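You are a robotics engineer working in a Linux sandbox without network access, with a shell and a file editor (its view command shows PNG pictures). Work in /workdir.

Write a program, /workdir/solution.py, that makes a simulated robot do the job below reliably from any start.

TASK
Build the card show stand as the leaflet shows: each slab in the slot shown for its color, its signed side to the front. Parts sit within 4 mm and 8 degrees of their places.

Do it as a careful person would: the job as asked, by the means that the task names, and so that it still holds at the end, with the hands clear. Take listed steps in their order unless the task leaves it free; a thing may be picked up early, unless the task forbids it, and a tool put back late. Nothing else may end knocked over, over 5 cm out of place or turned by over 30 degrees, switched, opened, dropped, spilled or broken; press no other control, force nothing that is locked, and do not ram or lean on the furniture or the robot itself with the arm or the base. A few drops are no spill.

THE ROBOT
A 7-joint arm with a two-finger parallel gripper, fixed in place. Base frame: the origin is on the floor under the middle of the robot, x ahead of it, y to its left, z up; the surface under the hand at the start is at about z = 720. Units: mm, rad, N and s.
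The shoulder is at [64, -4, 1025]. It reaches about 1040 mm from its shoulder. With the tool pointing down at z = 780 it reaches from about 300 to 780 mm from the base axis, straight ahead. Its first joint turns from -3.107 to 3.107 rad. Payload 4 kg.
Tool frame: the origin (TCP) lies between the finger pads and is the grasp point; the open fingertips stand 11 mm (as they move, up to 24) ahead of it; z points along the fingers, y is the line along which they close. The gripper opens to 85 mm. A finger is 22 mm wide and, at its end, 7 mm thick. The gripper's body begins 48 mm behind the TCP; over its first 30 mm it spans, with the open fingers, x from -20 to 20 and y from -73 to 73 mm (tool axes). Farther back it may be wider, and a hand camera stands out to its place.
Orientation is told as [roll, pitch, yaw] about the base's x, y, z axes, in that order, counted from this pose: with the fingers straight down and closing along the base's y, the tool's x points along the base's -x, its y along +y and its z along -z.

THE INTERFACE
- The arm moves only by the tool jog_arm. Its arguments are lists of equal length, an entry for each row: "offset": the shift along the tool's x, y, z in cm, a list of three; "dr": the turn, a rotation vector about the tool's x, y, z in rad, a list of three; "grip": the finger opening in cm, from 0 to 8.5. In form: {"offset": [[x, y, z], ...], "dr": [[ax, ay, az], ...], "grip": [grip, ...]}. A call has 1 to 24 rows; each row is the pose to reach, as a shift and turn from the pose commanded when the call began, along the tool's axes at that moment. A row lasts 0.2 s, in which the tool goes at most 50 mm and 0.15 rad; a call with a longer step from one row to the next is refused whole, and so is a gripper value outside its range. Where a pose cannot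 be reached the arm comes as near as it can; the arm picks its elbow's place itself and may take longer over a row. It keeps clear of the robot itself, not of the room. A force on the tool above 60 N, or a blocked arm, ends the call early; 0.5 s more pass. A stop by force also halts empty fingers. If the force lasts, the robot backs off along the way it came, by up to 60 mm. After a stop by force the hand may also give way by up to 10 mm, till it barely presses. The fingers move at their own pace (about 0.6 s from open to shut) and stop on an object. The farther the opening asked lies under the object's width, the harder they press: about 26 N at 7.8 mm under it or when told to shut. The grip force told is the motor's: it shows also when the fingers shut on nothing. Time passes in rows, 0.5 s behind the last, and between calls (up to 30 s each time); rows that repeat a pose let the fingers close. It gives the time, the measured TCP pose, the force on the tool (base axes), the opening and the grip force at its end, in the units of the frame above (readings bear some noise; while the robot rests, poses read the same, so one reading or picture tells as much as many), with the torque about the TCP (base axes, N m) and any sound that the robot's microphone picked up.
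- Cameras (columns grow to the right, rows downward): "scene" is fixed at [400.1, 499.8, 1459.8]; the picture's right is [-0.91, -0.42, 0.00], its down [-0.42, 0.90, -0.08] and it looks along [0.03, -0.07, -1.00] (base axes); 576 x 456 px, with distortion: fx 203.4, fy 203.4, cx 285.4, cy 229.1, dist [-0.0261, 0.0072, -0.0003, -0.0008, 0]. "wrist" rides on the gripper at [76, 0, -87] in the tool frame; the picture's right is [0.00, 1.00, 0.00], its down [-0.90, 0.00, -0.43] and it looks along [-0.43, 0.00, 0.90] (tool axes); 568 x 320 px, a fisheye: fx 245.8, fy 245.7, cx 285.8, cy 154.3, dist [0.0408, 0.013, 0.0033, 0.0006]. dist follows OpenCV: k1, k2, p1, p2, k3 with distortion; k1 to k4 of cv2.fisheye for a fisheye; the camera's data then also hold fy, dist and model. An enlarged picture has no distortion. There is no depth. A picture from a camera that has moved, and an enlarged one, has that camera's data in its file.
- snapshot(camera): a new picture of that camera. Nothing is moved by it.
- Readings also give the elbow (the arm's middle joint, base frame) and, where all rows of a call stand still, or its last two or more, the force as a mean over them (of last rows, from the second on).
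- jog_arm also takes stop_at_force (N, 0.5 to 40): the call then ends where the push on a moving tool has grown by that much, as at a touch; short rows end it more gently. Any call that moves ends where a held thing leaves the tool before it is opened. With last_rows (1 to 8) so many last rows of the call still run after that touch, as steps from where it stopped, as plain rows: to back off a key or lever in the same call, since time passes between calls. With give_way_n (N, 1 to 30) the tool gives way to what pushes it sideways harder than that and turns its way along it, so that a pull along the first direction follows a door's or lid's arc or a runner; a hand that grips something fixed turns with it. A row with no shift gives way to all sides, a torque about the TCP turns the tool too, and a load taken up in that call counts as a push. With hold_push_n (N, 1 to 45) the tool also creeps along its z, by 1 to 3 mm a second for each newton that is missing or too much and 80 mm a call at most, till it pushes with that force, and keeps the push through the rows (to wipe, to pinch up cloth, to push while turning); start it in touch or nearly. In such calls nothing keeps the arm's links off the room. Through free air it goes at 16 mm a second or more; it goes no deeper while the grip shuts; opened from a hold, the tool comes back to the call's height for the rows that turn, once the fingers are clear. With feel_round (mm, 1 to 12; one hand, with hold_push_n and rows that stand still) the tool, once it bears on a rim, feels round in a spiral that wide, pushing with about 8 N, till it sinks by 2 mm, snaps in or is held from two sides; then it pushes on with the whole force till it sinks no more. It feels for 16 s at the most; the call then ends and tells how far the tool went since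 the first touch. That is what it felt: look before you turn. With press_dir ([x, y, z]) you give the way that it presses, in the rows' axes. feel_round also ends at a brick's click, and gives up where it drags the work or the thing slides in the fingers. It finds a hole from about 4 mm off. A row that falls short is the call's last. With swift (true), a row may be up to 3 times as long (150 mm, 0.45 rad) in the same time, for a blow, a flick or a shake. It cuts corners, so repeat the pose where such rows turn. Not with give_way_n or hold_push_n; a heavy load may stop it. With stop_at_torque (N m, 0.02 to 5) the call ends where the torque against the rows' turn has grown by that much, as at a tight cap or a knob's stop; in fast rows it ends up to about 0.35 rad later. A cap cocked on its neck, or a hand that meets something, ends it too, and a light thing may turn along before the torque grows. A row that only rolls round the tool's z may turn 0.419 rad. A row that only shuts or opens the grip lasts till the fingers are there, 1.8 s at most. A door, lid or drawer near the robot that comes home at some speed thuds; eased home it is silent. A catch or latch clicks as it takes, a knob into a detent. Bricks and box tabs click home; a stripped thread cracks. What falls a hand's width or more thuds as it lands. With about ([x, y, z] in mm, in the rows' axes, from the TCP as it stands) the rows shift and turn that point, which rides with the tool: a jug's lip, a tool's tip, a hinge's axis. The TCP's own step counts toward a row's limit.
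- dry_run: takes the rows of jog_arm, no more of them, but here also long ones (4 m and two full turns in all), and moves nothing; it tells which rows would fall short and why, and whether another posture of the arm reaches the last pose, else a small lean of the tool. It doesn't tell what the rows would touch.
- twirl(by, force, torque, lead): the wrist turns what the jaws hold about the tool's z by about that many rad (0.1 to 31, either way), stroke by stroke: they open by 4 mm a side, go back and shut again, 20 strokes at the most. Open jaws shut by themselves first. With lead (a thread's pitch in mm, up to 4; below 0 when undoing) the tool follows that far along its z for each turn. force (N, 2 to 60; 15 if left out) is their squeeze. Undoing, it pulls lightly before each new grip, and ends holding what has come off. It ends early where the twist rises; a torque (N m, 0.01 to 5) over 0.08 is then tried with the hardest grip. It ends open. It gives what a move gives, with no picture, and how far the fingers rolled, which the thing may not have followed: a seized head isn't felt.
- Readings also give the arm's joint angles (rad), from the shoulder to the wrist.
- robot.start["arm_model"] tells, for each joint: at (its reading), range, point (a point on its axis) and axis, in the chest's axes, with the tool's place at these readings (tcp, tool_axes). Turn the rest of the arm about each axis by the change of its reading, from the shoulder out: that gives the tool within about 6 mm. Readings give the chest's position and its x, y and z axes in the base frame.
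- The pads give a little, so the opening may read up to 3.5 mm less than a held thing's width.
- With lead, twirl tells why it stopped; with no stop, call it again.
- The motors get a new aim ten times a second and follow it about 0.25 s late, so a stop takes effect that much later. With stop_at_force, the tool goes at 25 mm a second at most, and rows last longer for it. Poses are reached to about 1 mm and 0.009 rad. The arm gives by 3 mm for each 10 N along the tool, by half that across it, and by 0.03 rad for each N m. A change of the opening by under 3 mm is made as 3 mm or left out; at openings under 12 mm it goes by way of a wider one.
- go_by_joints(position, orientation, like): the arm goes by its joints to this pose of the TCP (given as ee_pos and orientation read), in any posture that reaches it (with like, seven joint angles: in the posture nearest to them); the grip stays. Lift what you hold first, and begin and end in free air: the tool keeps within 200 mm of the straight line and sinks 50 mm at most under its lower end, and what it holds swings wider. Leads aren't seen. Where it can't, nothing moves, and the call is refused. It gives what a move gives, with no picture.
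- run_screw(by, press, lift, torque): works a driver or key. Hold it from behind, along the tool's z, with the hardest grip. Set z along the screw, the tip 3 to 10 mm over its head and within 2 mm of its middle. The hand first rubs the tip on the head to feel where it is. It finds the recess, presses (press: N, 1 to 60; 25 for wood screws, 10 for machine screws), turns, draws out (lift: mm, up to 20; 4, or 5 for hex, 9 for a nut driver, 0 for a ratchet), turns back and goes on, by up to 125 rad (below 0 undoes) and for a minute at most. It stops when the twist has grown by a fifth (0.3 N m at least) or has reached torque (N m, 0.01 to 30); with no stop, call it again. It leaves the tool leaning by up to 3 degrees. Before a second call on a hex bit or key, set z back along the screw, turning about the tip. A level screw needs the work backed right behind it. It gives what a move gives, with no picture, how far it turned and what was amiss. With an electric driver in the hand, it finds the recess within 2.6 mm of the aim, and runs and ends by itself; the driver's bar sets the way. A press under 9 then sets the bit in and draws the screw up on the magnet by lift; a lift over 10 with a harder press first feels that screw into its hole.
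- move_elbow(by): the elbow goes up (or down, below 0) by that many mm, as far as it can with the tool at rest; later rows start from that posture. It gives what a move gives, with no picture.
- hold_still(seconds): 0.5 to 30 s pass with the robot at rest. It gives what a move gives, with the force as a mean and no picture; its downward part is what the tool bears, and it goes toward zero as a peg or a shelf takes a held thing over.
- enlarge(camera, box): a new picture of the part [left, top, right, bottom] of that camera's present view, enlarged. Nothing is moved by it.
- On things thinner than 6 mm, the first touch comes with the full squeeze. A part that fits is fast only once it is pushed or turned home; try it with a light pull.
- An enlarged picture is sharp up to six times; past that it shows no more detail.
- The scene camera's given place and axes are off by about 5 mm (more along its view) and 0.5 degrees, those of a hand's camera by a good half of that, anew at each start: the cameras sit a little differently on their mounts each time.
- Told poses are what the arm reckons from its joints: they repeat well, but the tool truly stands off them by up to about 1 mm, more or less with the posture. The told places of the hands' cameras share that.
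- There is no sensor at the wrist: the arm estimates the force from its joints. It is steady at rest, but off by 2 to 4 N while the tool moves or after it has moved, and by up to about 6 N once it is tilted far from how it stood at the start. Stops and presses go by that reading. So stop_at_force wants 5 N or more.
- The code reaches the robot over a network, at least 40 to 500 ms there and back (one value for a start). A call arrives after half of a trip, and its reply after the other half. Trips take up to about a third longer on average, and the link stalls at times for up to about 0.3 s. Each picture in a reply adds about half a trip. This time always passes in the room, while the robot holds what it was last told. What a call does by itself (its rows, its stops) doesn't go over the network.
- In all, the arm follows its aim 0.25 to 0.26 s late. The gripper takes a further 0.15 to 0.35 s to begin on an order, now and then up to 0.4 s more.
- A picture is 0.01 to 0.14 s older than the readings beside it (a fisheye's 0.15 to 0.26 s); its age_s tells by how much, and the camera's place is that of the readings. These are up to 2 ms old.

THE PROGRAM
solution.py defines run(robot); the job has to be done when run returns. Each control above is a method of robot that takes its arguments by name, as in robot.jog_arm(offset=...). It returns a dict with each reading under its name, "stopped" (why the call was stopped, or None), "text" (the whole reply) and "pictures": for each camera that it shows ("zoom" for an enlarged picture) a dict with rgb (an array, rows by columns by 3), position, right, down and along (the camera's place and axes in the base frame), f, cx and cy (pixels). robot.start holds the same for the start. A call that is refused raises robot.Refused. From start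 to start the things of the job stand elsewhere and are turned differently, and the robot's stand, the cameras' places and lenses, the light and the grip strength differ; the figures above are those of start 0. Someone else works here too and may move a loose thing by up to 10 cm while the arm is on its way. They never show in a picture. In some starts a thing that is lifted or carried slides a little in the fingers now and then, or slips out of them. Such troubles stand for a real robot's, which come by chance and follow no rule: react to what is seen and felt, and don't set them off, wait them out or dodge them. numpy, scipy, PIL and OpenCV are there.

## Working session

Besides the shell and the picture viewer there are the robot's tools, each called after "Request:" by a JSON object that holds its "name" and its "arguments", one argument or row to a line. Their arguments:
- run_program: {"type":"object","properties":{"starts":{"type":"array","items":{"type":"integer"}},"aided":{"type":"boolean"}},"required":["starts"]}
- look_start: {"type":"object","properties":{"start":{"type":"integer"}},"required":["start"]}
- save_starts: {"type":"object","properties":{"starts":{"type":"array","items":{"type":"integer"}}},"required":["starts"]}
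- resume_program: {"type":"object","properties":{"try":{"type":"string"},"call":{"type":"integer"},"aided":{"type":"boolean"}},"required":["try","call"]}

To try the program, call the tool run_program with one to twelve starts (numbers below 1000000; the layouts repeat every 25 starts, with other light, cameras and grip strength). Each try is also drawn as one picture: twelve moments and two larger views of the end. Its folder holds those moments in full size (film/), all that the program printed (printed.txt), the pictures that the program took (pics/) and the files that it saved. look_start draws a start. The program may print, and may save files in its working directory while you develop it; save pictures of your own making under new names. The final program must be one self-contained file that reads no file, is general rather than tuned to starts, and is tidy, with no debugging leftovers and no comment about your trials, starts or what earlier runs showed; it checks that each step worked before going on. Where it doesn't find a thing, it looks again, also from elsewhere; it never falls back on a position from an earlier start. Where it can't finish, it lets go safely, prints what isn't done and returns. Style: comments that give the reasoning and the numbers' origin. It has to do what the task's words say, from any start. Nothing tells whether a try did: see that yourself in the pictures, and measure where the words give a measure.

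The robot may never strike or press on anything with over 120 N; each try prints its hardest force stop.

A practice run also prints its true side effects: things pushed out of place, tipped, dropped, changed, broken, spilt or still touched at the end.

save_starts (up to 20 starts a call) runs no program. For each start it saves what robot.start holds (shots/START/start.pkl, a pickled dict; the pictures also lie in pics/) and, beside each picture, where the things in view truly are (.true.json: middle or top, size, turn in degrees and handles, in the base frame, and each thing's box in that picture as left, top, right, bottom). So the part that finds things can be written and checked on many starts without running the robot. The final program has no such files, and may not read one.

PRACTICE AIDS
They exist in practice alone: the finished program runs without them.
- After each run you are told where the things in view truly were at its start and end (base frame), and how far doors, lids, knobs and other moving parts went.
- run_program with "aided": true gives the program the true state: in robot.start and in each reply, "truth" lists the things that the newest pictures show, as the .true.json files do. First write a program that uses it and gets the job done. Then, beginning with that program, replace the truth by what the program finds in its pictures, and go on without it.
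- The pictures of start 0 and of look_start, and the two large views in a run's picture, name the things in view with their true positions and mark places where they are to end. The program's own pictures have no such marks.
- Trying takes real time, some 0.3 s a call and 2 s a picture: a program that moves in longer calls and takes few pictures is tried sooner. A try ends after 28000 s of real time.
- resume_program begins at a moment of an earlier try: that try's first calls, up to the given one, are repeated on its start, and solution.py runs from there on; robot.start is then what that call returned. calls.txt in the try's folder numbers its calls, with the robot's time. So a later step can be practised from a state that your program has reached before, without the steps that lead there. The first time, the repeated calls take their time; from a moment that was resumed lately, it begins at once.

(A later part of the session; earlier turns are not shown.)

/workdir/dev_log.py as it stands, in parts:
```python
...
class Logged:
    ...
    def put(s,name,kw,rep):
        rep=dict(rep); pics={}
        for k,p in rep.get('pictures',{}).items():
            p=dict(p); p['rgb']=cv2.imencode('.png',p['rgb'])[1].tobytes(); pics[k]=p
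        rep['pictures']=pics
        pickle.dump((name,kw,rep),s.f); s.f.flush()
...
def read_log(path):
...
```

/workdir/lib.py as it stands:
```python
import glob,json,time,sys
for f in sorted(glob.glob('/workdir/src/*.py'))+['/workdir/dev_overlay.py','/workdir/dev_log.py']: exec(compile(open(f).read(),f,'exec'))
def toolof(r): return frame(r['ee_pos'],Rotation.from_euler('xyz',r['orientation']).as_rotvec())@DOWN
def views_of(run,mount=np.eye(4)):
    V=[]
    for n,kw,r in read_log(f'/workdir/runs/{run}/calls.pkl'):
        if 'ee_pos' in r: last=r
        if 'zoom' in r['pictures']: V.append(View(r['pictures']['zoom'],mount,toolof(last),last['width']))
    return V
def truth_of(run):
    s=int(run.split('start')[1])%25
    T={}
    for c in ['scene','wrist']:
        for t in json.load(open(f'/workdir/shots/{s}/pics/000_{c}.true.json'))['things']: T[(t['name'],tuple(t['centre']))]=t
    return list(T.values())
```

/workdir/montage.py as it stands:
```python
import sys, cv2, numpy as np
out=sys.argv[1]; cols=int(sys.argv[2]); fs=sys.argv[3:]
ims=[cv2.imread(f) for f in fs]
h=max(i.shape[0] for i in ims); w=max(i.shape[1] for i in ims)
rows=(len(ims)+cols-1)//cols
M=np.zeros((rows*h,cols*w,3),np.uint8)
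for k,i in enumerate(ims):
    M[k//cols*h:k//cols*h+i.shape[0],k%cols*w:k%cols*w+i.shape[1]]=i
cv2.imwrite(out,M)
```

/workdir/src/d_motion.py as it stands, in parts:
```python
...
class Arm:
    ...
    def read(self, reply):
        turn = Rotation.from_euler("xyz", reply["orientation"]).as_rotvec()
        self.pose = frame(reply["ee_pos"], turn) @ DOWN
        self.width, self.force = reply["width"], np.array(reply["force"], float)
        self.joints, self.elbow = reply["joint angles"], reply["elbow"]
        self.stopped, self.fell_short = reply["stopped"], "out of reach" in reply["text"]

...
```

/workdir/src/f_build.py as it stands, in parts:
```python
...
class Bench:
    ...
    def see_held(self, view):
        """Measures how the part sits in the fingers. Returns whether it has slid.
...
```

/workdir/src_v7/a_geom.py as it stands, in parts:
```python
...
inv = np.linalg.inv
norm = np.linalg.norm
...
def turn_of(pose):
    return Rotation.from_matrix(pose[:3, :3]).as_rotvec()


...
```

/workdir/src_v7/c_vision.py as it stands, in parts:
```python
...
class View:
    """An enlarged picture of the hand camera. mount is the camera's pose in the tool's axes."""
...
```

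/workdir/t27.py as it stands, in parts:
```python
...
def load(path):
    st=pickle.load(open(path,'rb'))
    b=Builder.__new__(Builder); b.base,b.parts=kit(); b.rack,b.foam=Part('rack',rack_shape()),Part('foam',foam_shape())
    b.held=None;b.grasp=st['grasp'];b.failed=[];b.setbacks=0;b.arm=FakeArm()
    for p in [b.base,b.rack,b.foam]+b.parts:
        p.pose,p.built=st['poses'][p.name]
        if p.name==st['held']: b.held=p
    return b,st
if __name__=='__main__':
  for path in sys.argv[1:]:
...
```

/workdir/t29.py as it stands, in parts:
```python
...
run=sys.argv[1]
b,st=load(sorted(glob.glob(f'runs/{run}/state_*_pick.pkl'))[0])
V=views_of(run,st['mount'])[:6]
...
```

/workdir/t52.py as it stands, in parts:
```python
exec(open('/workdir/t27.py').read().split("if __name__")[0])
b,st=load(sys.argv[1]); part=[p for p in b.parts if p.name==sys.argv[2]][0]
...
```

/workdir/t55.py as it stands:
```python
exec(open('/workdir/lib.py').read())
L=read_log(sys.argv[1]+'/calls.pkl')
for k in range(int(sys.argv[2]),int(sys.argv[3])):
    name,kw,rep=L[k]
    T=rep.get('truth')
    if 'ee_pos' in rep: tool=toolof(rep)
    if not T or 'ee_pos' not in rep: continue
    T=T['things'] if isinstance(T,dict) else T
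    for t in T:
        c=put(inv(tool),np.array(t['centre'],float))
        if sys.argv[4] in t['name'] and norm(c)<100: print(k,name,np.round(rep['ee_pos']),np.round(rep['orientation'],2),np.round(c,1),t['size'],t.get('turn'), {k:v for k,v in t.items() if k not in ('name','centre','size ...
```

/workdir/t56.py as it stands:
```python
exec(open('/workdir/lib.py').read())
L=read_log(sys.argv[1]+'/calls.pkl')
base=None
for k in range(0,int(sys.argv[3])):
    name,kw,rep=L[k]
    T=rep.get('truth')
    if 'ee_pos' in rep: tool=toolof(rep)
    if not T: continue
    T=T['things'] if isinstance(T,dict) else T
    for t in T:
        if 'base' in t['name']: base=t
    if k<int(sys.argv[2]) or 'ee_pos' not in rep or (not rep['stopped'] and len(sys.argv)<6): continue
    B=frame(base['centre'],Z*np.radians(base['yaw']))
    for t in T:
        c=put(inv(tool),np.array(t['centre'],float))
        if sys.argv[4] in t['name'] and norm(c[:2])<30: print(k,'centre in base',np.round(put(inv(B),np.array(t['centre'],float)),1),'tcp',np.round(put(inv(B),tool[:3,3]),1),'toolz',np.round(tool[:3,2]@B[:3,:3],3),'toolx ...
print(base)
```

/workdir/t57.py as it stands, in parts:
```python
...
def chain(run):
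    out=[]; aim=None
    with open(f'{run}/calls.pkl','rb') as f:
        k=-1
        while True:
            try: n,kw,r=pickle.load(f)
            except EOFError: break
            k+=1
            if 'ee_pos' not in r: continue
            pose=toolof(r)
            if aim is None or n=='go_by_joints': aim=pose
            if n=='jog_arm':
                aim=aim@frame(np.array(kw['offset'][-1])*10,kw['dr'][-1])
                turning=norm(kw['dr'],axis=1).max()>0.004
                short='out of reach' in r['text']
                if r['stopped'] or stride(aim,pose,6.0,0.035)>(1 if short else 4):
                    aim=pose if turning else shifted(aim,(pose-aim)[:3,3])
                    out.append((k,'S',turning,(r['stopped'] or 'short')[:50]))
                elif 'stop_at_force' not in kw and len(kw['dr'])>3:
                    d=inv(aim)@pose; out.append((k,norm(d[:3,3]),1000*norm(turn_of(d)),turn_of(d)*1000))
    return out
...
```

```bash
cd /workdir; grep -v "cut short" runs/035_start178/trace.txt | awk '/DROP/{c++} c>=2' | awk '!/see_joint/ || d++%5==0' | cut -c1-200 | head -110
```

```text
 1718 #816 DROP red slab [ 666.   82. 1040.]
 1720 #817 TROUBLE in deliver injected drop sre:1.00 w 0.0 F [0.5, -1.3, -1.4] 
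 1748 #838 check_parts lost: red slab  cpu 3
 1748 #838 find_standing lost: red slab  cpu 2
 1748 #838   hunt slab red (array([ 693.39, -145.32,  724.36]), array([ 0.62, -0.78, -0.02])) 0.74
 1814 #856   hunt slab red (array([ 695.88, -146.37,  724.06]), array([ 0.63, -0.78, -0.01])) 0.91
 1814 #856 find_fallen res:696,-146,724/39/91  cpu 40
 1814 #856 survey rat:651,40,733/127/0 fot:204,590,729/131/0 res:696,-146,724/39/91 yes:670,121,795/128/0  cpu 46
 1814 #856   plan red slab open 85 [ 0.  0. 65.] [array([ 0.,  0., 28.])] down 1.00 cpu 11
 1850 #860 see_loose red slab [ 0.2 -0.7  0.1] [ 0 -5  0] sre:1.00 cpu 0
 1860 #866 see_loose red slab [ 0.5 -0.1  0.3] [-1 -1  0] sre:0.98 cpu 0
 1876 #876 pick red slab w 80.2 at [ 0. -2. 67.] tool z [ 0.   -1.    0.01] q [655.42   1.1    2.46   0.  ]  cpu 11
 1888 #879 TROUBLE in carry the part slipped out of the fingers sre:0.98 w 29.3 F [0.0, -0.9, -2.1] stopped in row 18: the held thing left t
 1918 #900 check_parts lost: red slab  cpu 3
 1918 #900 find_standing lost: red slab  cpu 2
 1918 #900   hunt slab red (array([204.36, 590.9 , 747.59]), array([-0.75, -0.66,  0.01])) 0.73
 1978 #918   hunt slab red (array([205.72, 589.89, 743.11]), array([-0.75, -0.66,  0.  ])) 0.84
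 1978 #918 find_fallen res:206,590,743/-49/90  cpu 37
 1978 #918 survey rat:651,40,733/127/0 fot:204,590,729/131/0 res:206,590,743/-49/90 yes:671,121,795/128/0  cpu 44
 1978 #918   plan red slab open 85 [ 0.  0. 65.] [array([ 0.,  0., 28.])] down 0.83 cpu 4
 2011 #923 see_loose red slab [-0.4 -0.5 -0.5] [1 0 0] sre:0.77 cpu 0
 2020 #929 see_loose red slab [0.  0.1 0.1] [0 0 0] sre:0.61 cpu 0
 2033 #936 TROUBLE in pick the part slipped out of the fingers sre:0.61 w 58.1 F [1.9, -0.6, -1.8] stopped in row 7: the held thing left th
 2066 #958 check_parts lost: red slab  cpu 3
 2066 #958 find_standing lost: red slab  cpu 2
 2066 #958   hunt slab red (array([200.02, 591.13, 744.34]), array([-0.77, -0.64,  0.01])) 0.79
 2124 #975   hunt slab red (array([201.04, 590.97, 742.86]), array([-0.77, -0.63,  0.  ])) 0.84
 2124 #975 find_fallen res:201,591,743/-51/90  cpu 35
 2124 #975 survey rat:651,40,733/127/0 fot:204,590,729/131/0 res:201,591,743/-51/90 yes:671,121,794/128/0  cpu 41
 2124 #975   plan red slab open 85 [ 0.  0. 65.] [array([ 0.,  0., 28.])] down 0.83 cpu 2
 2154 #980 see_loose red slab [-0.4 -0.3 -0.6] [ 0 -1  0] sre:0.77 cpu 0
 2164 #986 see_loose red slab [-0.   0.3  1.5] [0 0 0] sre:0.74 cpu 0
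 2180 #996 pick red slab w 80.2 at [ 0.  4. 67.] tool z [ 0.   -0.82 -0.57] q [477.21   0.48  -2.03   1.28]  cpu 3
 2191 #1000 see_joint held [-0.2  0.2 -2.3] [ 0 -3 -1] stand [0. 0. 0.] [0 0 0] sre:0.98 tpa:0.00 cpu 3
 2203 #1005 carry to rack! roll 0.00/0.00 depth 22.0 down 0.57 q [477.26   0.74   2.56   1.3 ] j [-1.02 -0.05 -0.92]  cpu 4
 2213 #1011 insert True off [ 0.8 -0.2  0.3] F [ 2.6 -0.2 -1.5]   cpu 0
 2217 #1013   plan red slab open 26 [ 0.  0. 65.] [array([ 0.02, -0.09, 28.  ])] down 1.00 cpu 8
 2231 #1017 see_loose red slab [ 0.9 -0.4 -0.2] [-1  0 -4] sre:1.00 cpu 0
 2237 #1020 see_loose red slab [ 0.2 -0.1 -0.3] [-1  0  0] sre:1.00 cpu 0
 2252 #1030 pick red slab w 6.5 at [  0.   0. 101.] tool z [ 0.  0. -1.] q [693.71   1.41  -0.99  -0.01]  cpu 8
 2267 #1036 carry to stand roll 0.11/0.17 depth 11.2 down 0.99 q [604.58   1.19  -0.59   0.1 ] j [-0.18  1.21 -0.69]  cpu 1
 2277 #1044 see_joint held [-0.1 -0.  -1. ] [-1  0  1] stand [-0.3  0.   0.1] [ 0  1 -1] sre:1.00 bwa:0.82 cpu 0
 2321 #1076 see_joint held [-0.  -0.1  0.1] [ 0  0 -1] stand [ 0.3  0.  -0. ] [ 1  0 -1] sre:1.00 bwa:0.91 cpu 0
 2360 #1103 TROUBLE in insert the red slab does not go in sre:1.00 bwa:0.89 w 6.5 F [-0.4, 0.1, -2.0] 
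 2372 #1110 carry to stand roll 0.11/0.17 depth 11.2 down 0.99 q [601.84   1.18  -0.6    0.1 ] j [-0.16  1.2  -0.68]  cpu 1
 2372 #1111 see_joint held [-0.1  0.1  0.1] [ 0  0 -1] stand [-0.1  0.3 -0.1] [0 0 0] sre:1.00 bwa:0.92 cpu 0
 2419 #1144 see_joint held [-0.1 -0.   0. ] [-1  0  1] stand [-0.1  0.  -0. ] [ 0  0 -1] sre:1.00 bwa:0.79 cpu 0
 2465 #1176 TROUBLE in insert the red slab does not go in sre:0.91 bwa:0.91 w 6.5 F [-0.1, -0.8, -2.5] 
 2478 #1182 see_joint held [-0.   0.  -0.1] [0 0 0] stand [ 0. -0.  0.] [0 0 0] sre:0.91 tpa:1.00 cpu 0
 2484 #1184 carry to rack! roll 0.00/0.00 depth 22.0 down 1.00 q [693.76   1.42  -0.98  -0.  ] j [ 0.07  1.42 -0.95]  cpu 1
 2521 #1210 see_joint held [ 0.   0.1 -0.1] [1 0 0] stand [ 0. -0.  0.] [0 0 0] sre:0.89 tpa:1.00 cpu 0
 2562 #1238 see_joint held [ 0.  -0.1 -0.1] [ 0  0 -1] stand [ 0. -0.  0.] [0 0 0] sre:0.92 tpa:1.00 cpu 0
 2573 #1244 TROUBLE in insert the red slab does not go in sre:0.92 tpa:1.00 w 6.5 F [-1.6, -1.6, -2.9] 
 2586 #1251 carry to rack! roll 0.00/0.00 depth 22.0 down 1.00 q [692.32   1.41  -0.98   0.  ] j [ 0.09  1.42 -0.95]  cpu 1
 2614 #1271 see_joint held [ 0.  0. -0.] [-1  0  0] stand [ 0. -0.  0.] [0 0 0] sre:0.91 tpa:1.00 cpu 0
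 2667 #1307 see_joint held [ 0.  -0.1  0. ] [-1  0  0] stand [ 0. -0.  0.] [0 0 0] sre:0.89 tpa:1.00 cpu 0
 2687 #1320 TROUBLE in insert the red slab does not go in sre:0.92 tpa:1.00 w 6.5 F [-1.4, -1.4, -1.7] 
 2715 #1330 set_down at [213.7 518.2 870.7]  cpu 1
 2740 #1349 check_parts lost: red slab  cpu 3
 2740 #1349 find_standing lost: red slab  cpu 2
 2740 #1349   hunt slab red (array([226.93, 534.99, 808.7 ]), array([ 0.05, -0.01,  1.  ])) 0.65
 2790 #1364   hunt slab red (array([230.46, 533.99, 807.63]), array([ 0., -0.,  1.])) 0.81
 2790 #1364 find_fallen res:230,534,808/45/0  cpu 36
 2790 #1364 survey rat:650,41,734/127/0 fot:204,590,729/131/0 res:230,534,808/45/0 yes:670,120,794/128/0  cpu 41
 2790 #1364   plan red slab open 26 [ 0.  0. 65.] [array([ 0.04, -0.03, 28.  ])] down 1.00 cpu 10
 2827 #1369 see_loose red slab [ 0.2 -0.1 -0. ] [0 1 2] sre:1.00 cpu 0
 2836 #1375 see_loose red slab [ 0.1 -0.2 -0. ] [0 0 1] sre:1.00 cpu 0
 2853 #1385 pick red slab w 6.5 at [ 1.  0. 99.] tool z [-0.  0. -1.] q [589.55   1.12   2.66  -0.  ]  cpu 10
 2866 #1391 carry to stand roll 0.11/0.17 depth 11.2 down 0.99 q [603.21   1.18  -0.59   0.1 ] j [ 0.37  1.19 -0.4 ]  cpu 0
 2875 #1397 insert True off [-0.4 -0.2  1.3] F [-0.4 -2.5 -0.2]   cpu 0
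 2882 #1401 see_built red slab [-0.   0.6 -0.1] [ 0 -3 -3] sre:0.93 cpu 0
 2882 #1401   plan yellow slab open 26 [ 0.  0. 65.] [array([-0.02,  0.03, 28.  ])] down 1.00 cpu 10
 2882 #1401 Traceback (most recent call last):
  File "solution.py", line 2648, in run
    try: _run(_robot)
         ~~~~^^^^^^^^
  File "solution.py", line 2489, in run
    missing = builder.build()
  File "solution.py", line 2466, in build
    missing = self.work()
  File "solution.py", line 2447, in work
    self.pick(part)
    ~~~~~~~~~^^^^^^
  File "solution.py", line 2578, in g
    try: r=f(self,*a,**k)
           ~^^^^^^^^^^^^^
  File "solution.py", line 2598, in g
    def g(self,*a,**k): _state(self,name); return f(self,*a,**k)
                                                  ~^^^^^^^^^^^^^
  File "solution.py", line 2196, in pick
    self.travel(straight(part.pose @ grip.grasp, fingertip(grip.opening), grip.approach)(1))
    ~~~~~~~~~~~^^^^^^^^^^^^^^^^^^^^^^^^^^^^^^^^^^^^^^^^^^^^^^^^^^^^^^^^^^^^^^^^^^^^^^^^^^^^^
  File "solution.py", line 1804, in travel
    self.arm.go(self.cross_to(within_reach(goal, self.tip(), 1)))
                ~~~~~~~~~~~~~^^^^^^^^^^^^^^^^^^^^^^^^^^^^^^^^^^^
  File "solution.py", line 1794, in cross_to
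    if not arm.can_go(*ways):
           ~~~~~~~~~~^^^^^^^
  File "solution.py", line 2609, in can_go
    r=_cg(self,*w)
  File "solution.py", line 1237, in can_go
    reply = self.call("dry_run", **self.rows(poses[::-(1 + len(poses) // 24)][::-1]))
  File "solution.py", line 1216, in call
    return getattr(self.robot, control)(**arguments)
           ~~~~~~~~~~~~~~~~~~~~~~~~~~~~^^^^^^^^^^^^^
  File "solution.py", line 2535, in call
    if s.n>1400: raise RuntimeError('dev cap')
                 ^^^^^^^^^^^^^^^^^^^^^^^^^^^^^
RuntimeError: dev cap
```

```bash
cd /workdir && python3 t55.py runs/035_start178 1026 1046 "slab" | awk '!/\[ *-?[0-9.]+ +-?[67][0-9]\.[0-9]* /' | cut -c1-200; grep -E "#10(3|4)[0-9] " runs/035_start178/trace.txt | cut -c1-200;  python3 t56.py runs/035_start178 1036 1104 "slab" | cut -c1-250; ls runs/035_start178/ov_10[34]* runs/035_start178/ov_118*; python3 montage.py m.png 3 runs/035_start178/ov_1034_see_joint.jpg runs/035_start178/ov_1037_see_joint.jpg runs/035_start178/ov_1044_see_joint.jpg
```

```text
1026 jog_arm [734.  39. 850.] [-0.   -0.    2.21] [-0.4 -0.9 55.9] [80.0, 6.0, 136.0] None {'yaw': 127.0, 'tilt': 0, 'foot_top_z': [726.0, 862.0]}
1027 jog_arm [734.  40. 850.] [-0.   -0.    2.21] [ 0.4 -0.3 56.1] [80.0, 6.0, 136.0] None {'yaw': 127.0, 'tilt': 0, 'foot_top_z': [726.0, 862.0]}
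1028 jog_arm [734.  39. 850.] [-0.   -0.    2.21] [-0.1 -1.  56.5] [80.0, 6.0, 136.0] None {'yaw': 127.0, 'tilt': 0, 'foot_top_z': [726.0, 862.0]}
1029 jog_arm [734.  39. 851.] [-0.   -0.    2.21] [-0.  -1.  56.7] [80.0, 6.0, 136.0] None {'yaw': 127.0, 'tilt': 0, 'foot_top_z': [726.0, 862.0]}
1030 jog_arm [734.  39. 878.] [-0.   -0.    2.21] [-1.4 -0.8 56.3] [80.0, 6.0, 136.0] None {'yaw': 127.0, 'tilt': 0, 'foot_top_z': [754.0, 890.0]}
1032 jog_arm [ 650.  181. 1162.] [-0.11  0.17  2.58] [-2.4 -1.4 59.7] [80.0, 6.0, 136.0] None {'yaw': 148.0, 'tilt': 11, 'foot_top_z': [1029.0, 1176.0]}
1033 jog_arm [ 418.  421. 1163.] [ 0.07  0.07 -2.77] [-1.3 -0.7 60.2] [80.0, 6.0, 136.0] None {'yaw': -159.0, 'tilt': 5, 'foot_top_z': [1033.0, 1173.0]}
1035 jog_arm [426. 430. 903.] [ 0.11 -0.   -2.78] [-1.5 -0.9 60.4] [80.0, 6.0, 136.0] None {'yaw': -159.0, 'tilt': 7, 'foot_top_z': [774.0, 912.0]}
1036 jog_arm [425. 430. 877.] [ 0.11 -0.01 -2.78] [-1.5 -1.  60.7] [80.0, 6.0, 136.0] None {'yaw': -159.0, 'tilt': 7, 'foot_top_z': [749.0, 886.0]}
1038 jog_arm [426. 429. 871.] [ 0.11 -0.   -2.78] [-1.4 -0.6 60.5] [80.0, 6.0, 136.0] None {'yaw': -159.0, 'tilt': 6, 'foot_top_z': [742.0, 880.0]}
1039 jog_arm [426. 429. 871.] [ 0.11 -0.01 -2.78] [-1.4 -0.9 60.4] [80.0, 6.0, 136.0] None {'yaw': -159.0, 'tilt': 7, 'foot_top_z': [742.0, 880.0]}
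1040 jog_arm [426. 429. 871.] [ 0.11 -0.01 -2.78] [-1.3 -0.9 60.4] [80.0, 6.0, 136.0] None {'yaw': -159.0, 'tilt': 7, 'foot_top_z': [742.0, 880.0]}
1041 jog_arm [426. 429. 871.] [ 0.11 -0.01 -2.78] [-1.1 -1.1 60.4] [80.0, 6.0, 136.0] None {'yaw': -159.0, 'tilt': 6, 'foot_top_z': [742.0, 880.0]}
1042 jog_arm [426. 429. 870.] [ 0.11 -0.01 -2.78] [-1.6 -1.5 60.1] [80.0, 6.0, 136.0] None {'yaw': -159.0, 'tilt': 7, 'foot_top_z': [740.0, 880.0]}
1043 jog_arm [426. 428. 876.] [ 0.11 -0.   -2.78] [-1.8 -0.6 60.5] [80.0, 6.0, 136.0] None {'yaw': -159.0, 'tilt': 7, 'foot_top_z': [747.0, 886.0]}
1045 jog_arm [425. 428. 872.] [ 0.11 -0.   -2.78] [-1.6 -1.5 60. ] [80.0, 6.0, 136.0] None {'yaw': -159.0, 'tilt': 7, 'foot_top_z': [742.0, 882.0]}
 2252 #1030 pick red slab w 6.5 at [  0.   0. 101.] tool z [ 0.  0. -1.] q [693.71   1.41  -0.99  -0.01]  cpu 8
 2261 #1034 see_joint held [-0.2 -0.2 -0.5] [ 0  0 -2] stand [-0.7 -0.8 -0.8] [ 0  1 -1] sre:0.89 bwa:0.91 cpu 0
 2267 #1036 carry to stand roll 0.11/0.17 depth 11.2 down 0.99 q [604.58   1.19  -0.59   0.1 ] j [-0.18  1.21 -0.69]  cpu 1
 2267 #1037 see_joint held [-0.  -0.1 -0.2] [ 0  0 -1] stand [ 0.1  0.9 -0. ] [ 1  1 -1] sre:0.91 bwa:0.94 cpu 0
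 2275 #1042   cut short stopped in row 5: the force on the tool changed by as much a F [ 0.2 -0.1 -2.7] w 6.5 [  0.4   0.5 -14.8] [ 1 -2  0] []
 2277 #1044 see_joint held [-0.1 -0.  -1. ] [-1  0  1] stand [-0.3  0.   0.1] [ 0  1 -1] sre:1.00 bwa:0.82 cpu 0
 2283 #1048   cut short stopped in row 5: the force on the tool changed by as much a F [-0.3 -1.1 -1.8] w 6.5 [  0.2   1.3 -12. ] [ 2 -7 -2] []
1042 centre in base [-42.2 -65.2  78. ] tcp [-44.2 -70.4 137.9] toolz [ 0.01  0.11 -0.99] toolx [-1.    0.   -0.01] 0.0 7 [740.0, 880.0] [0.2, -0.1, -2.7]
1048 centre in base [-42.2 -65.2  78. ] tcp [-44.8 -71.  137.7] toolz [ 0.01  0.11 -0.99] toolx [-1.    0.   -0.01] 0.0 7 [740.0, 880.0] [-0.3, -1.1, -1.8]
1055 centre in base [-40.3 -65.9  78. ] tcp [-42.6 -71.8 137.9] toolz [ 0.    0.12 -0.99] toolx [-1.  0. -0.] 0.0 7 [740.0, 880.0] [0.4, -0.2, -1.4]
1061 centre in base [-42.2 -65.2  78. ] tcp [-45.1 -71.3 137.6] toolz [ 0.01  0.12 -0.99] toolx [-1.    0.   -0.01] 0.0 7 [740.0, 880.0] [-0.1, -0.6, -1.6]
1068 centre in base [-42.2 -65.2  78. ] tcp [-44.9 -70.5 137.6] toolz [ 0.01  0.11 -0.99] toolx [-1.    0.   -0.01] 0.0 7 [740.0, 880.0] [-0.4, 1.1, -1.5]
1074 centre in base [-41.6 -66.5  78. ] tcp [-44.1 -72.7 137.4] toolz [ 0.    0.12 -0.99] toolx [-1.  0. -0.] 0.0 8 [740.0, 880.0] [-0.1, -0.2, -1.6]
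1081 centre in base [-39.4 -66.3  78. ] tcp [-42.6 -71.8 137.5] toolz [ 0.    0.12 -0.99] toolx [-1.  0. -0.] 0.0 8 [740.0, 880.0] [0.5, 0.0, -1.0]
1088 centre in base [-43.5 -65.8  77. ] tcp [-47.2 -71.6 136.5] toolz [ 0.    0.12 -0.99] toolx [-1.  0. -0.] 0.0 8 [739.0, 880.0] [-0.3, -0.3, -2.4]
1095 centre in base [-38.1 -65.7  77. ] tcp [-41.5 -71.7 136.7] toolz [ 0.    0.12 -0.99] toolx [-1.  0. -0.] 0.0 8 [738.0, 880.0] [-0.5, -0.6, -1.2]
1102 centre in base [-44.4 -65.4  76. ] tcp [-48.3 -71.2 135.5] toolz [ 0.01  0.12 -0.99] toolx [-1.    0.   -0.01] 0.0 8 [737.0, 880.0] [-0.8, -1.6, -1.0]
{'name': 'display base', 'centre': [410.0, 347.0, 732.0], 'size': [250.0, 170.0, 24.0], 'yaw': -159.0, 'tilt': 0, 'foot_top_z': [720.0, 744.0]}
runs/035_start178/ov_1034_see_joint.jpg
runs/035_start178/ov_1037_see_joint.jpg
runs/035_start178/ov_1044_see_joint.jpg
runs/035_start178/ov_1182_see_joint.jpg
runs/035_start178/ov_1185_see_joint.jpg
```

View /workdir/m.png

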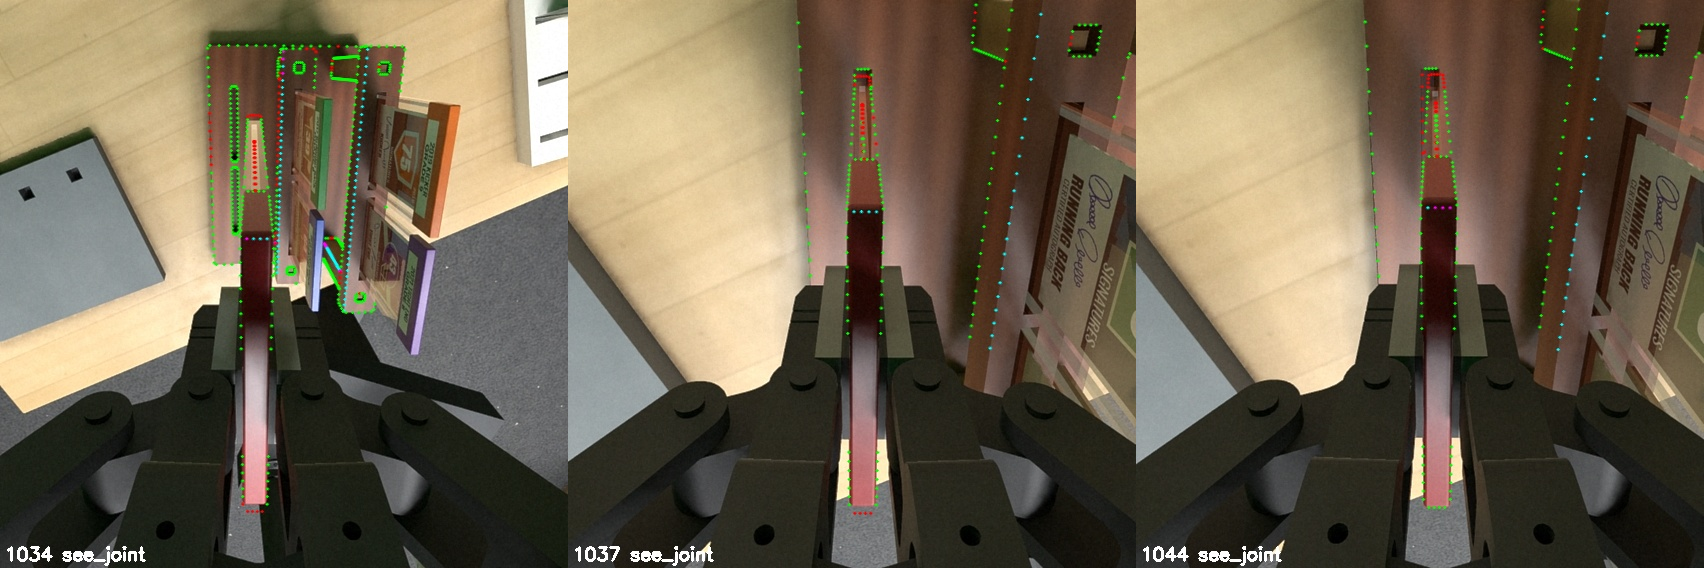

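```bash
cd /workdir && cat dev_log.py | head -60; df -h . | tail -1; cat > mkheld.py <<'EOF'
exec(open('/workdir/t27.py').read().split("if __name__")[0])
import os
D=[]
for run in sorted(glob.glob('runs/02[67]_*')+glob.glob('runs/03[35]_*')):
    L=read_log(run+'/calls.pkl'); 
    ns=sorted(int(f.split('_')[-3]) for f in glob.glob(run+'/state_*_see_joint.pkl'))
    picks=sorted(int(f.split('_')[-2]) for f in glob.glob(run+'/state_*_pick.pkl'))
    prev=None
    def tool_before(k):
        while 'ee_pos' not in L[k][2]: k-=1
        return toolof(L[k][2]),L[k][2]
    def centre(k,part,grasp):
        tool,rep=tool_before(k); T=L[k][2].get('truth')
        if not T: return None
        T=T['things'] if isinstance(T,dict) else T
        want=put(inv(grasp),part.shape.middle)
        c=[put(inv(tool),np.array(t['centre'],float)) for t in T if part.shape.kind in t['name']]
        if not c: return None
        c=min(c,key=lambda c:norm(c-want))
        return c if norm(c-want)<40 else None
    for n in ns:
        path='%s/state_%03d_see_joint.pkl'%(run,n); b,st=load(path)
        if n+1>=len(L) or L[n+1][0]!='enlarge': continue
        tool,rep=tool_before(n); pick=max(p for p in picks if p<n)
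        first=prev is None or prev[0]!=pick
        if first:
            k=n
            while not (L[k][0]=='jog_arm' and L[k][1]['grip'][-1]==0 and L[k-1][2].get('width',0)>L[k][2]['width']+2) and k>pick: k-=1
            last=tool_before(k)[0]; count=0
        else: last=prev[1]; count+=1
        prev=(pick,tool)
        cs=[c for c in (centre(k,b.held,b.grasp) for k in (n,)) if c is not None]
        nxt=[m for m in ns if m>n]
        # outcome: was the next force-guarded insertion stopped?
        end=nxt[0] if nxt else n+12
        stops=sum(1 for k in range(n+1,min(end,n+9,len(L))) if L[k][2].get('stopped'))
        if count>4: continue
        pic=L[n+1][2]['pictures']['zoom']
        D.append(dict(run=run[5:],n=n+1,path=path,tool=tool,width=rep['width'],last=last,count=count,truth=cs[0] if cs else None,stops=stops,pic=pic))
    print(run,len(D),flush=True)
pickle.dump(D,open('held2.pkl','wb'))
EOF
python3 mkheld.py | tail -2; ls -la held2.pkl
```

```text
import pickle, time as _time
np.set_printoptions(precision=2,suppress=True,linewidth=160)
class Logged:
    """dev: records all calls"""
    def __init__(s,robot):
        s.r=robot; s.start=robot.start; s.Refused=robot.Refused; s.f=open('calls.pkl','wb'); s.n=0; s.truth=robot.start.get('truth'); s.last=dict(robot.start); s.last.setdefault('time',0); s.put('start',{},robot.start)
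    def put(s,name,kw,rep):
        rep=dict(rep); pics={}
        for k,p in rep.get('pictures',{}).items():
            p=dict(p); p['rgb']=cv2.imencode('.png',p['rgb'])[1].tobytes(); pics[k]=p
        rep['pictures']=pics
        pickle.dump((name,kw,rep),s.f); s.f.flush()
    def __getattr__(s,name):
        def call(**kw):
            if s.n>1400: raise RuntimeError('dev cap')
            rep=getattr(s.r,name)(**kw); s.n+=1; s.put(name,kw,rep); s.lastreply=rep
            if rep.get('truth'): s.truth=rep['truth']
            if 'ee_pos' in rep: s.last=rep
            return rep
        return call
def read_log(path):
    out=[]
    with open(path,'rb') as f:
        while True:
            try: name,kw,rep=pickle.load(f)
            except EOFError: return out
            for p in rep['pictures'].values(): p['rgb']=cv2.imdecode(np.frombuffer(p['rgb'],np.uint8),1)
            out.append((name,kw,rep))
/dev/vda        252G   14G   68G  17% /
runs/035_start185 1306
runs/035_start186 1334
-rw-r--r-- 1 agent agent 1292201132 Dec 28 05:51 held2.pkl
```

```bash
cd /workdir && free -g | head -2; sed -i 's/s.n>1400/s.n>3000/' dev_log.py; cat > evheld.py <<'EOF'
exec(open('/workdir/t27.py').read().split("if __name__")[0])
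import multiprocessing as mp
D=pickle.load(open('held2.pkl','rb'))
def one(i):
    d=D[i]; b,st=load(d['path']); b.arm.width=d['width']; b.last_hold=d['last']
    view=View(d['pic'],st['mount'],d['tool'],d['width'],st['gain']); g0=b.grasp
    try: b.see_held(view)
    except Trouble: return None
    sh=b.held.shape
    return dict(run=d['run'],n=d['n'],kind=sh.kind,count=d['count'],stops=d['stops'],truth=d['truth'],width=d['width'],
                c0=put(inv(g0),sh.middle),c=put(inv(b.grasp),sh.middle),t0=put(inv(g0),sh.tip),t=put(inv(b.grasp),sh.tip),turn=turn_of(inv(b.grasp)@g0)[1])
if __name__=='__main__':
    if len(sys.argv)>2: exec(open(sys.argv[2]).read())
    with mp.Pool(2) as p: R=p.map(one,range(len(D)),chunksize=10)
    pickle.dump(R,open(sys.argv[1],'wb'))
EOF
time OMP_NUM_THREADS=1 OPENBLAS_NUM_THREADS=1 python3 evheld.py R0.pkl; cat > evshow.py <<'EOF'
import pickle,sys,numpy as np
np.set_printoptions(precision=1,suppress=True)
Rs=[pickle.load(open(f,'rb')) for f in sys.argv[1:]]
for R in Rs:
    for kind in ('post','rail','slab'):
        e=np.array([r['c']-r['truth'] for r in R if r and r['truth'] is not None and r['kind']==kind])
        print(kind,len(e),'med',np.median(e,0),'mad',1.48*np.median(abs(e-np.median(e,0)),0),'>2:',(abs(e[:,[0,2]]-np.median(e,0)[[0,2]]).max(1)>2).sum(),'>3:',(abs(e[:,[0,2]]-np.median(e,0)[[0,2]]).max(1)>3).sum())
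    print('lost',sum(r is None for r in R))
for rs in zip(*Rs):
    r=rs[0]
    if any(x is None for x in rs): print([x and (x['run'],x['n']) for x in rs]); continue
    if r['truth'] is None: continue
    bad=max(abs((x['c']-x['truth'])[[0,2]]).max() for x in rs)>2.6
    diff=max(np.linalg.norm(x['t']-r['t']) for x in rs)>0.9
    if (bad and len(rs)==1) or diff:
        print(r['run'][:3]+r['run'][9:],r['n'],r['kind'],'w%.0f'%r['width'],'c',r['count'],'st',r['stops'],'true-prior',(r['truth']-r['c0'])[[0,2]],' | '.join('%s tip %s'%((x['c']-x['c0'])[[0,2]],(x['t']-x['t0'])[[0,2]]) for x in rs))
EOF
python3 evshow.py R0.pkl
```

```text
               total        used        free      shared  buff/cache   available
Mem:               3           0           2           0           1           3
post 454 med [-0.  -0.  -0.2] mad [0.6 0.6 0.7] >2: 11 >3: 3
rail 195 med [ 0.1 -0.1 -0. ] mad [0.5 0.5 0.6] >2: 2 >3: 2
slab 685 med [ 0.   0.  -0.2] mad [0.5 0.5 0.6] >2: 19 >3: 6
lost 0
026107 102 post w20 c 0 st 0 true-prior [0.7 3.2] [-0.1 -0.7] tip [-0.1 -0.7]
026111 343 slab w6 c 2 st 0 true-prior [-0.5  3.2] [0.2 0.4] tip [0.2 0.4]
027125 302 rail w30 c 0 st 0 true-prior [-0.1  5.7] [-0.   0.1] tip [-0.   0.1]
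027125 305 rail w30 c 1 st 0 true-prior [-0.8  5.5] [-0.   0.1] tip [-0.   0.1]
027125 435 slab w6 c 0 st 0 true-prior [0.2 3.4] [0.3 0.5] tip [0.3 0.5]
027128 611 slab w6 c 1 st 0 true-prior [-0.6  4.2] [0.  0.2] tip [0.  0.2]
027130 557 slab w6 c 2 st 0 true-prior [-1.   4.4] [0.1 0.7] tip [0.1 0.7]
027135 392 slab w6 c 0 st 0 true-prior [-1.2  3. ] [0.1 0.1] tip [0.1 0.1]
033156 616 slab w80 c 0 st 0 true-prior [ 0. -0.] [-6.3 -6. ] tip [ -6.7 -11.2]
033157 415 post w20 c 0 st 0 true-prior [ 1.7 -1.4] [-0.5  1.8] tip [-0.5  1.8]
035175 542 slab w6 c 0 st 0 true-prior [-0.1  3.4] [0.  0.1] tip [0.  0.1]
035175 545 slab w6 c 1 st 1 true-prior [-0.2  3.5] [0.1 0.3] tip [0.2 0.3]
035178 635 slab w80 c 0 st 0 true-prior [ 2.8 -0.7] [-0.  -0.2] tip [-0.  -0.2]
035178 638 slab w80 c 1 st 1 true-prior [3.  0.3] [-0.2 -0.2] tip [-0.2 -0.2]
035178 1037 slab w6 c 1 st 1 true-prior [-1.7  3. ] [0.  0.2] tip [0.  0.2]
035178 1057 slab w6 c 4 st 1 true-prior [-2.7  1.3] [0.  0.1] tip [0.  0.1]
035181 171 post w20 c 0 st 0 true-prior [15.  26.2] [ 5.4 -4.7] tip [-12.8  -5.2]
035184 607 slab w6 c 1 st 0 true-prior [-0.8  2.6] [-0. -0.] tip [-0. -0.]
real	1m44.424s
user	3m16.875s
sys	0m7.444s
```

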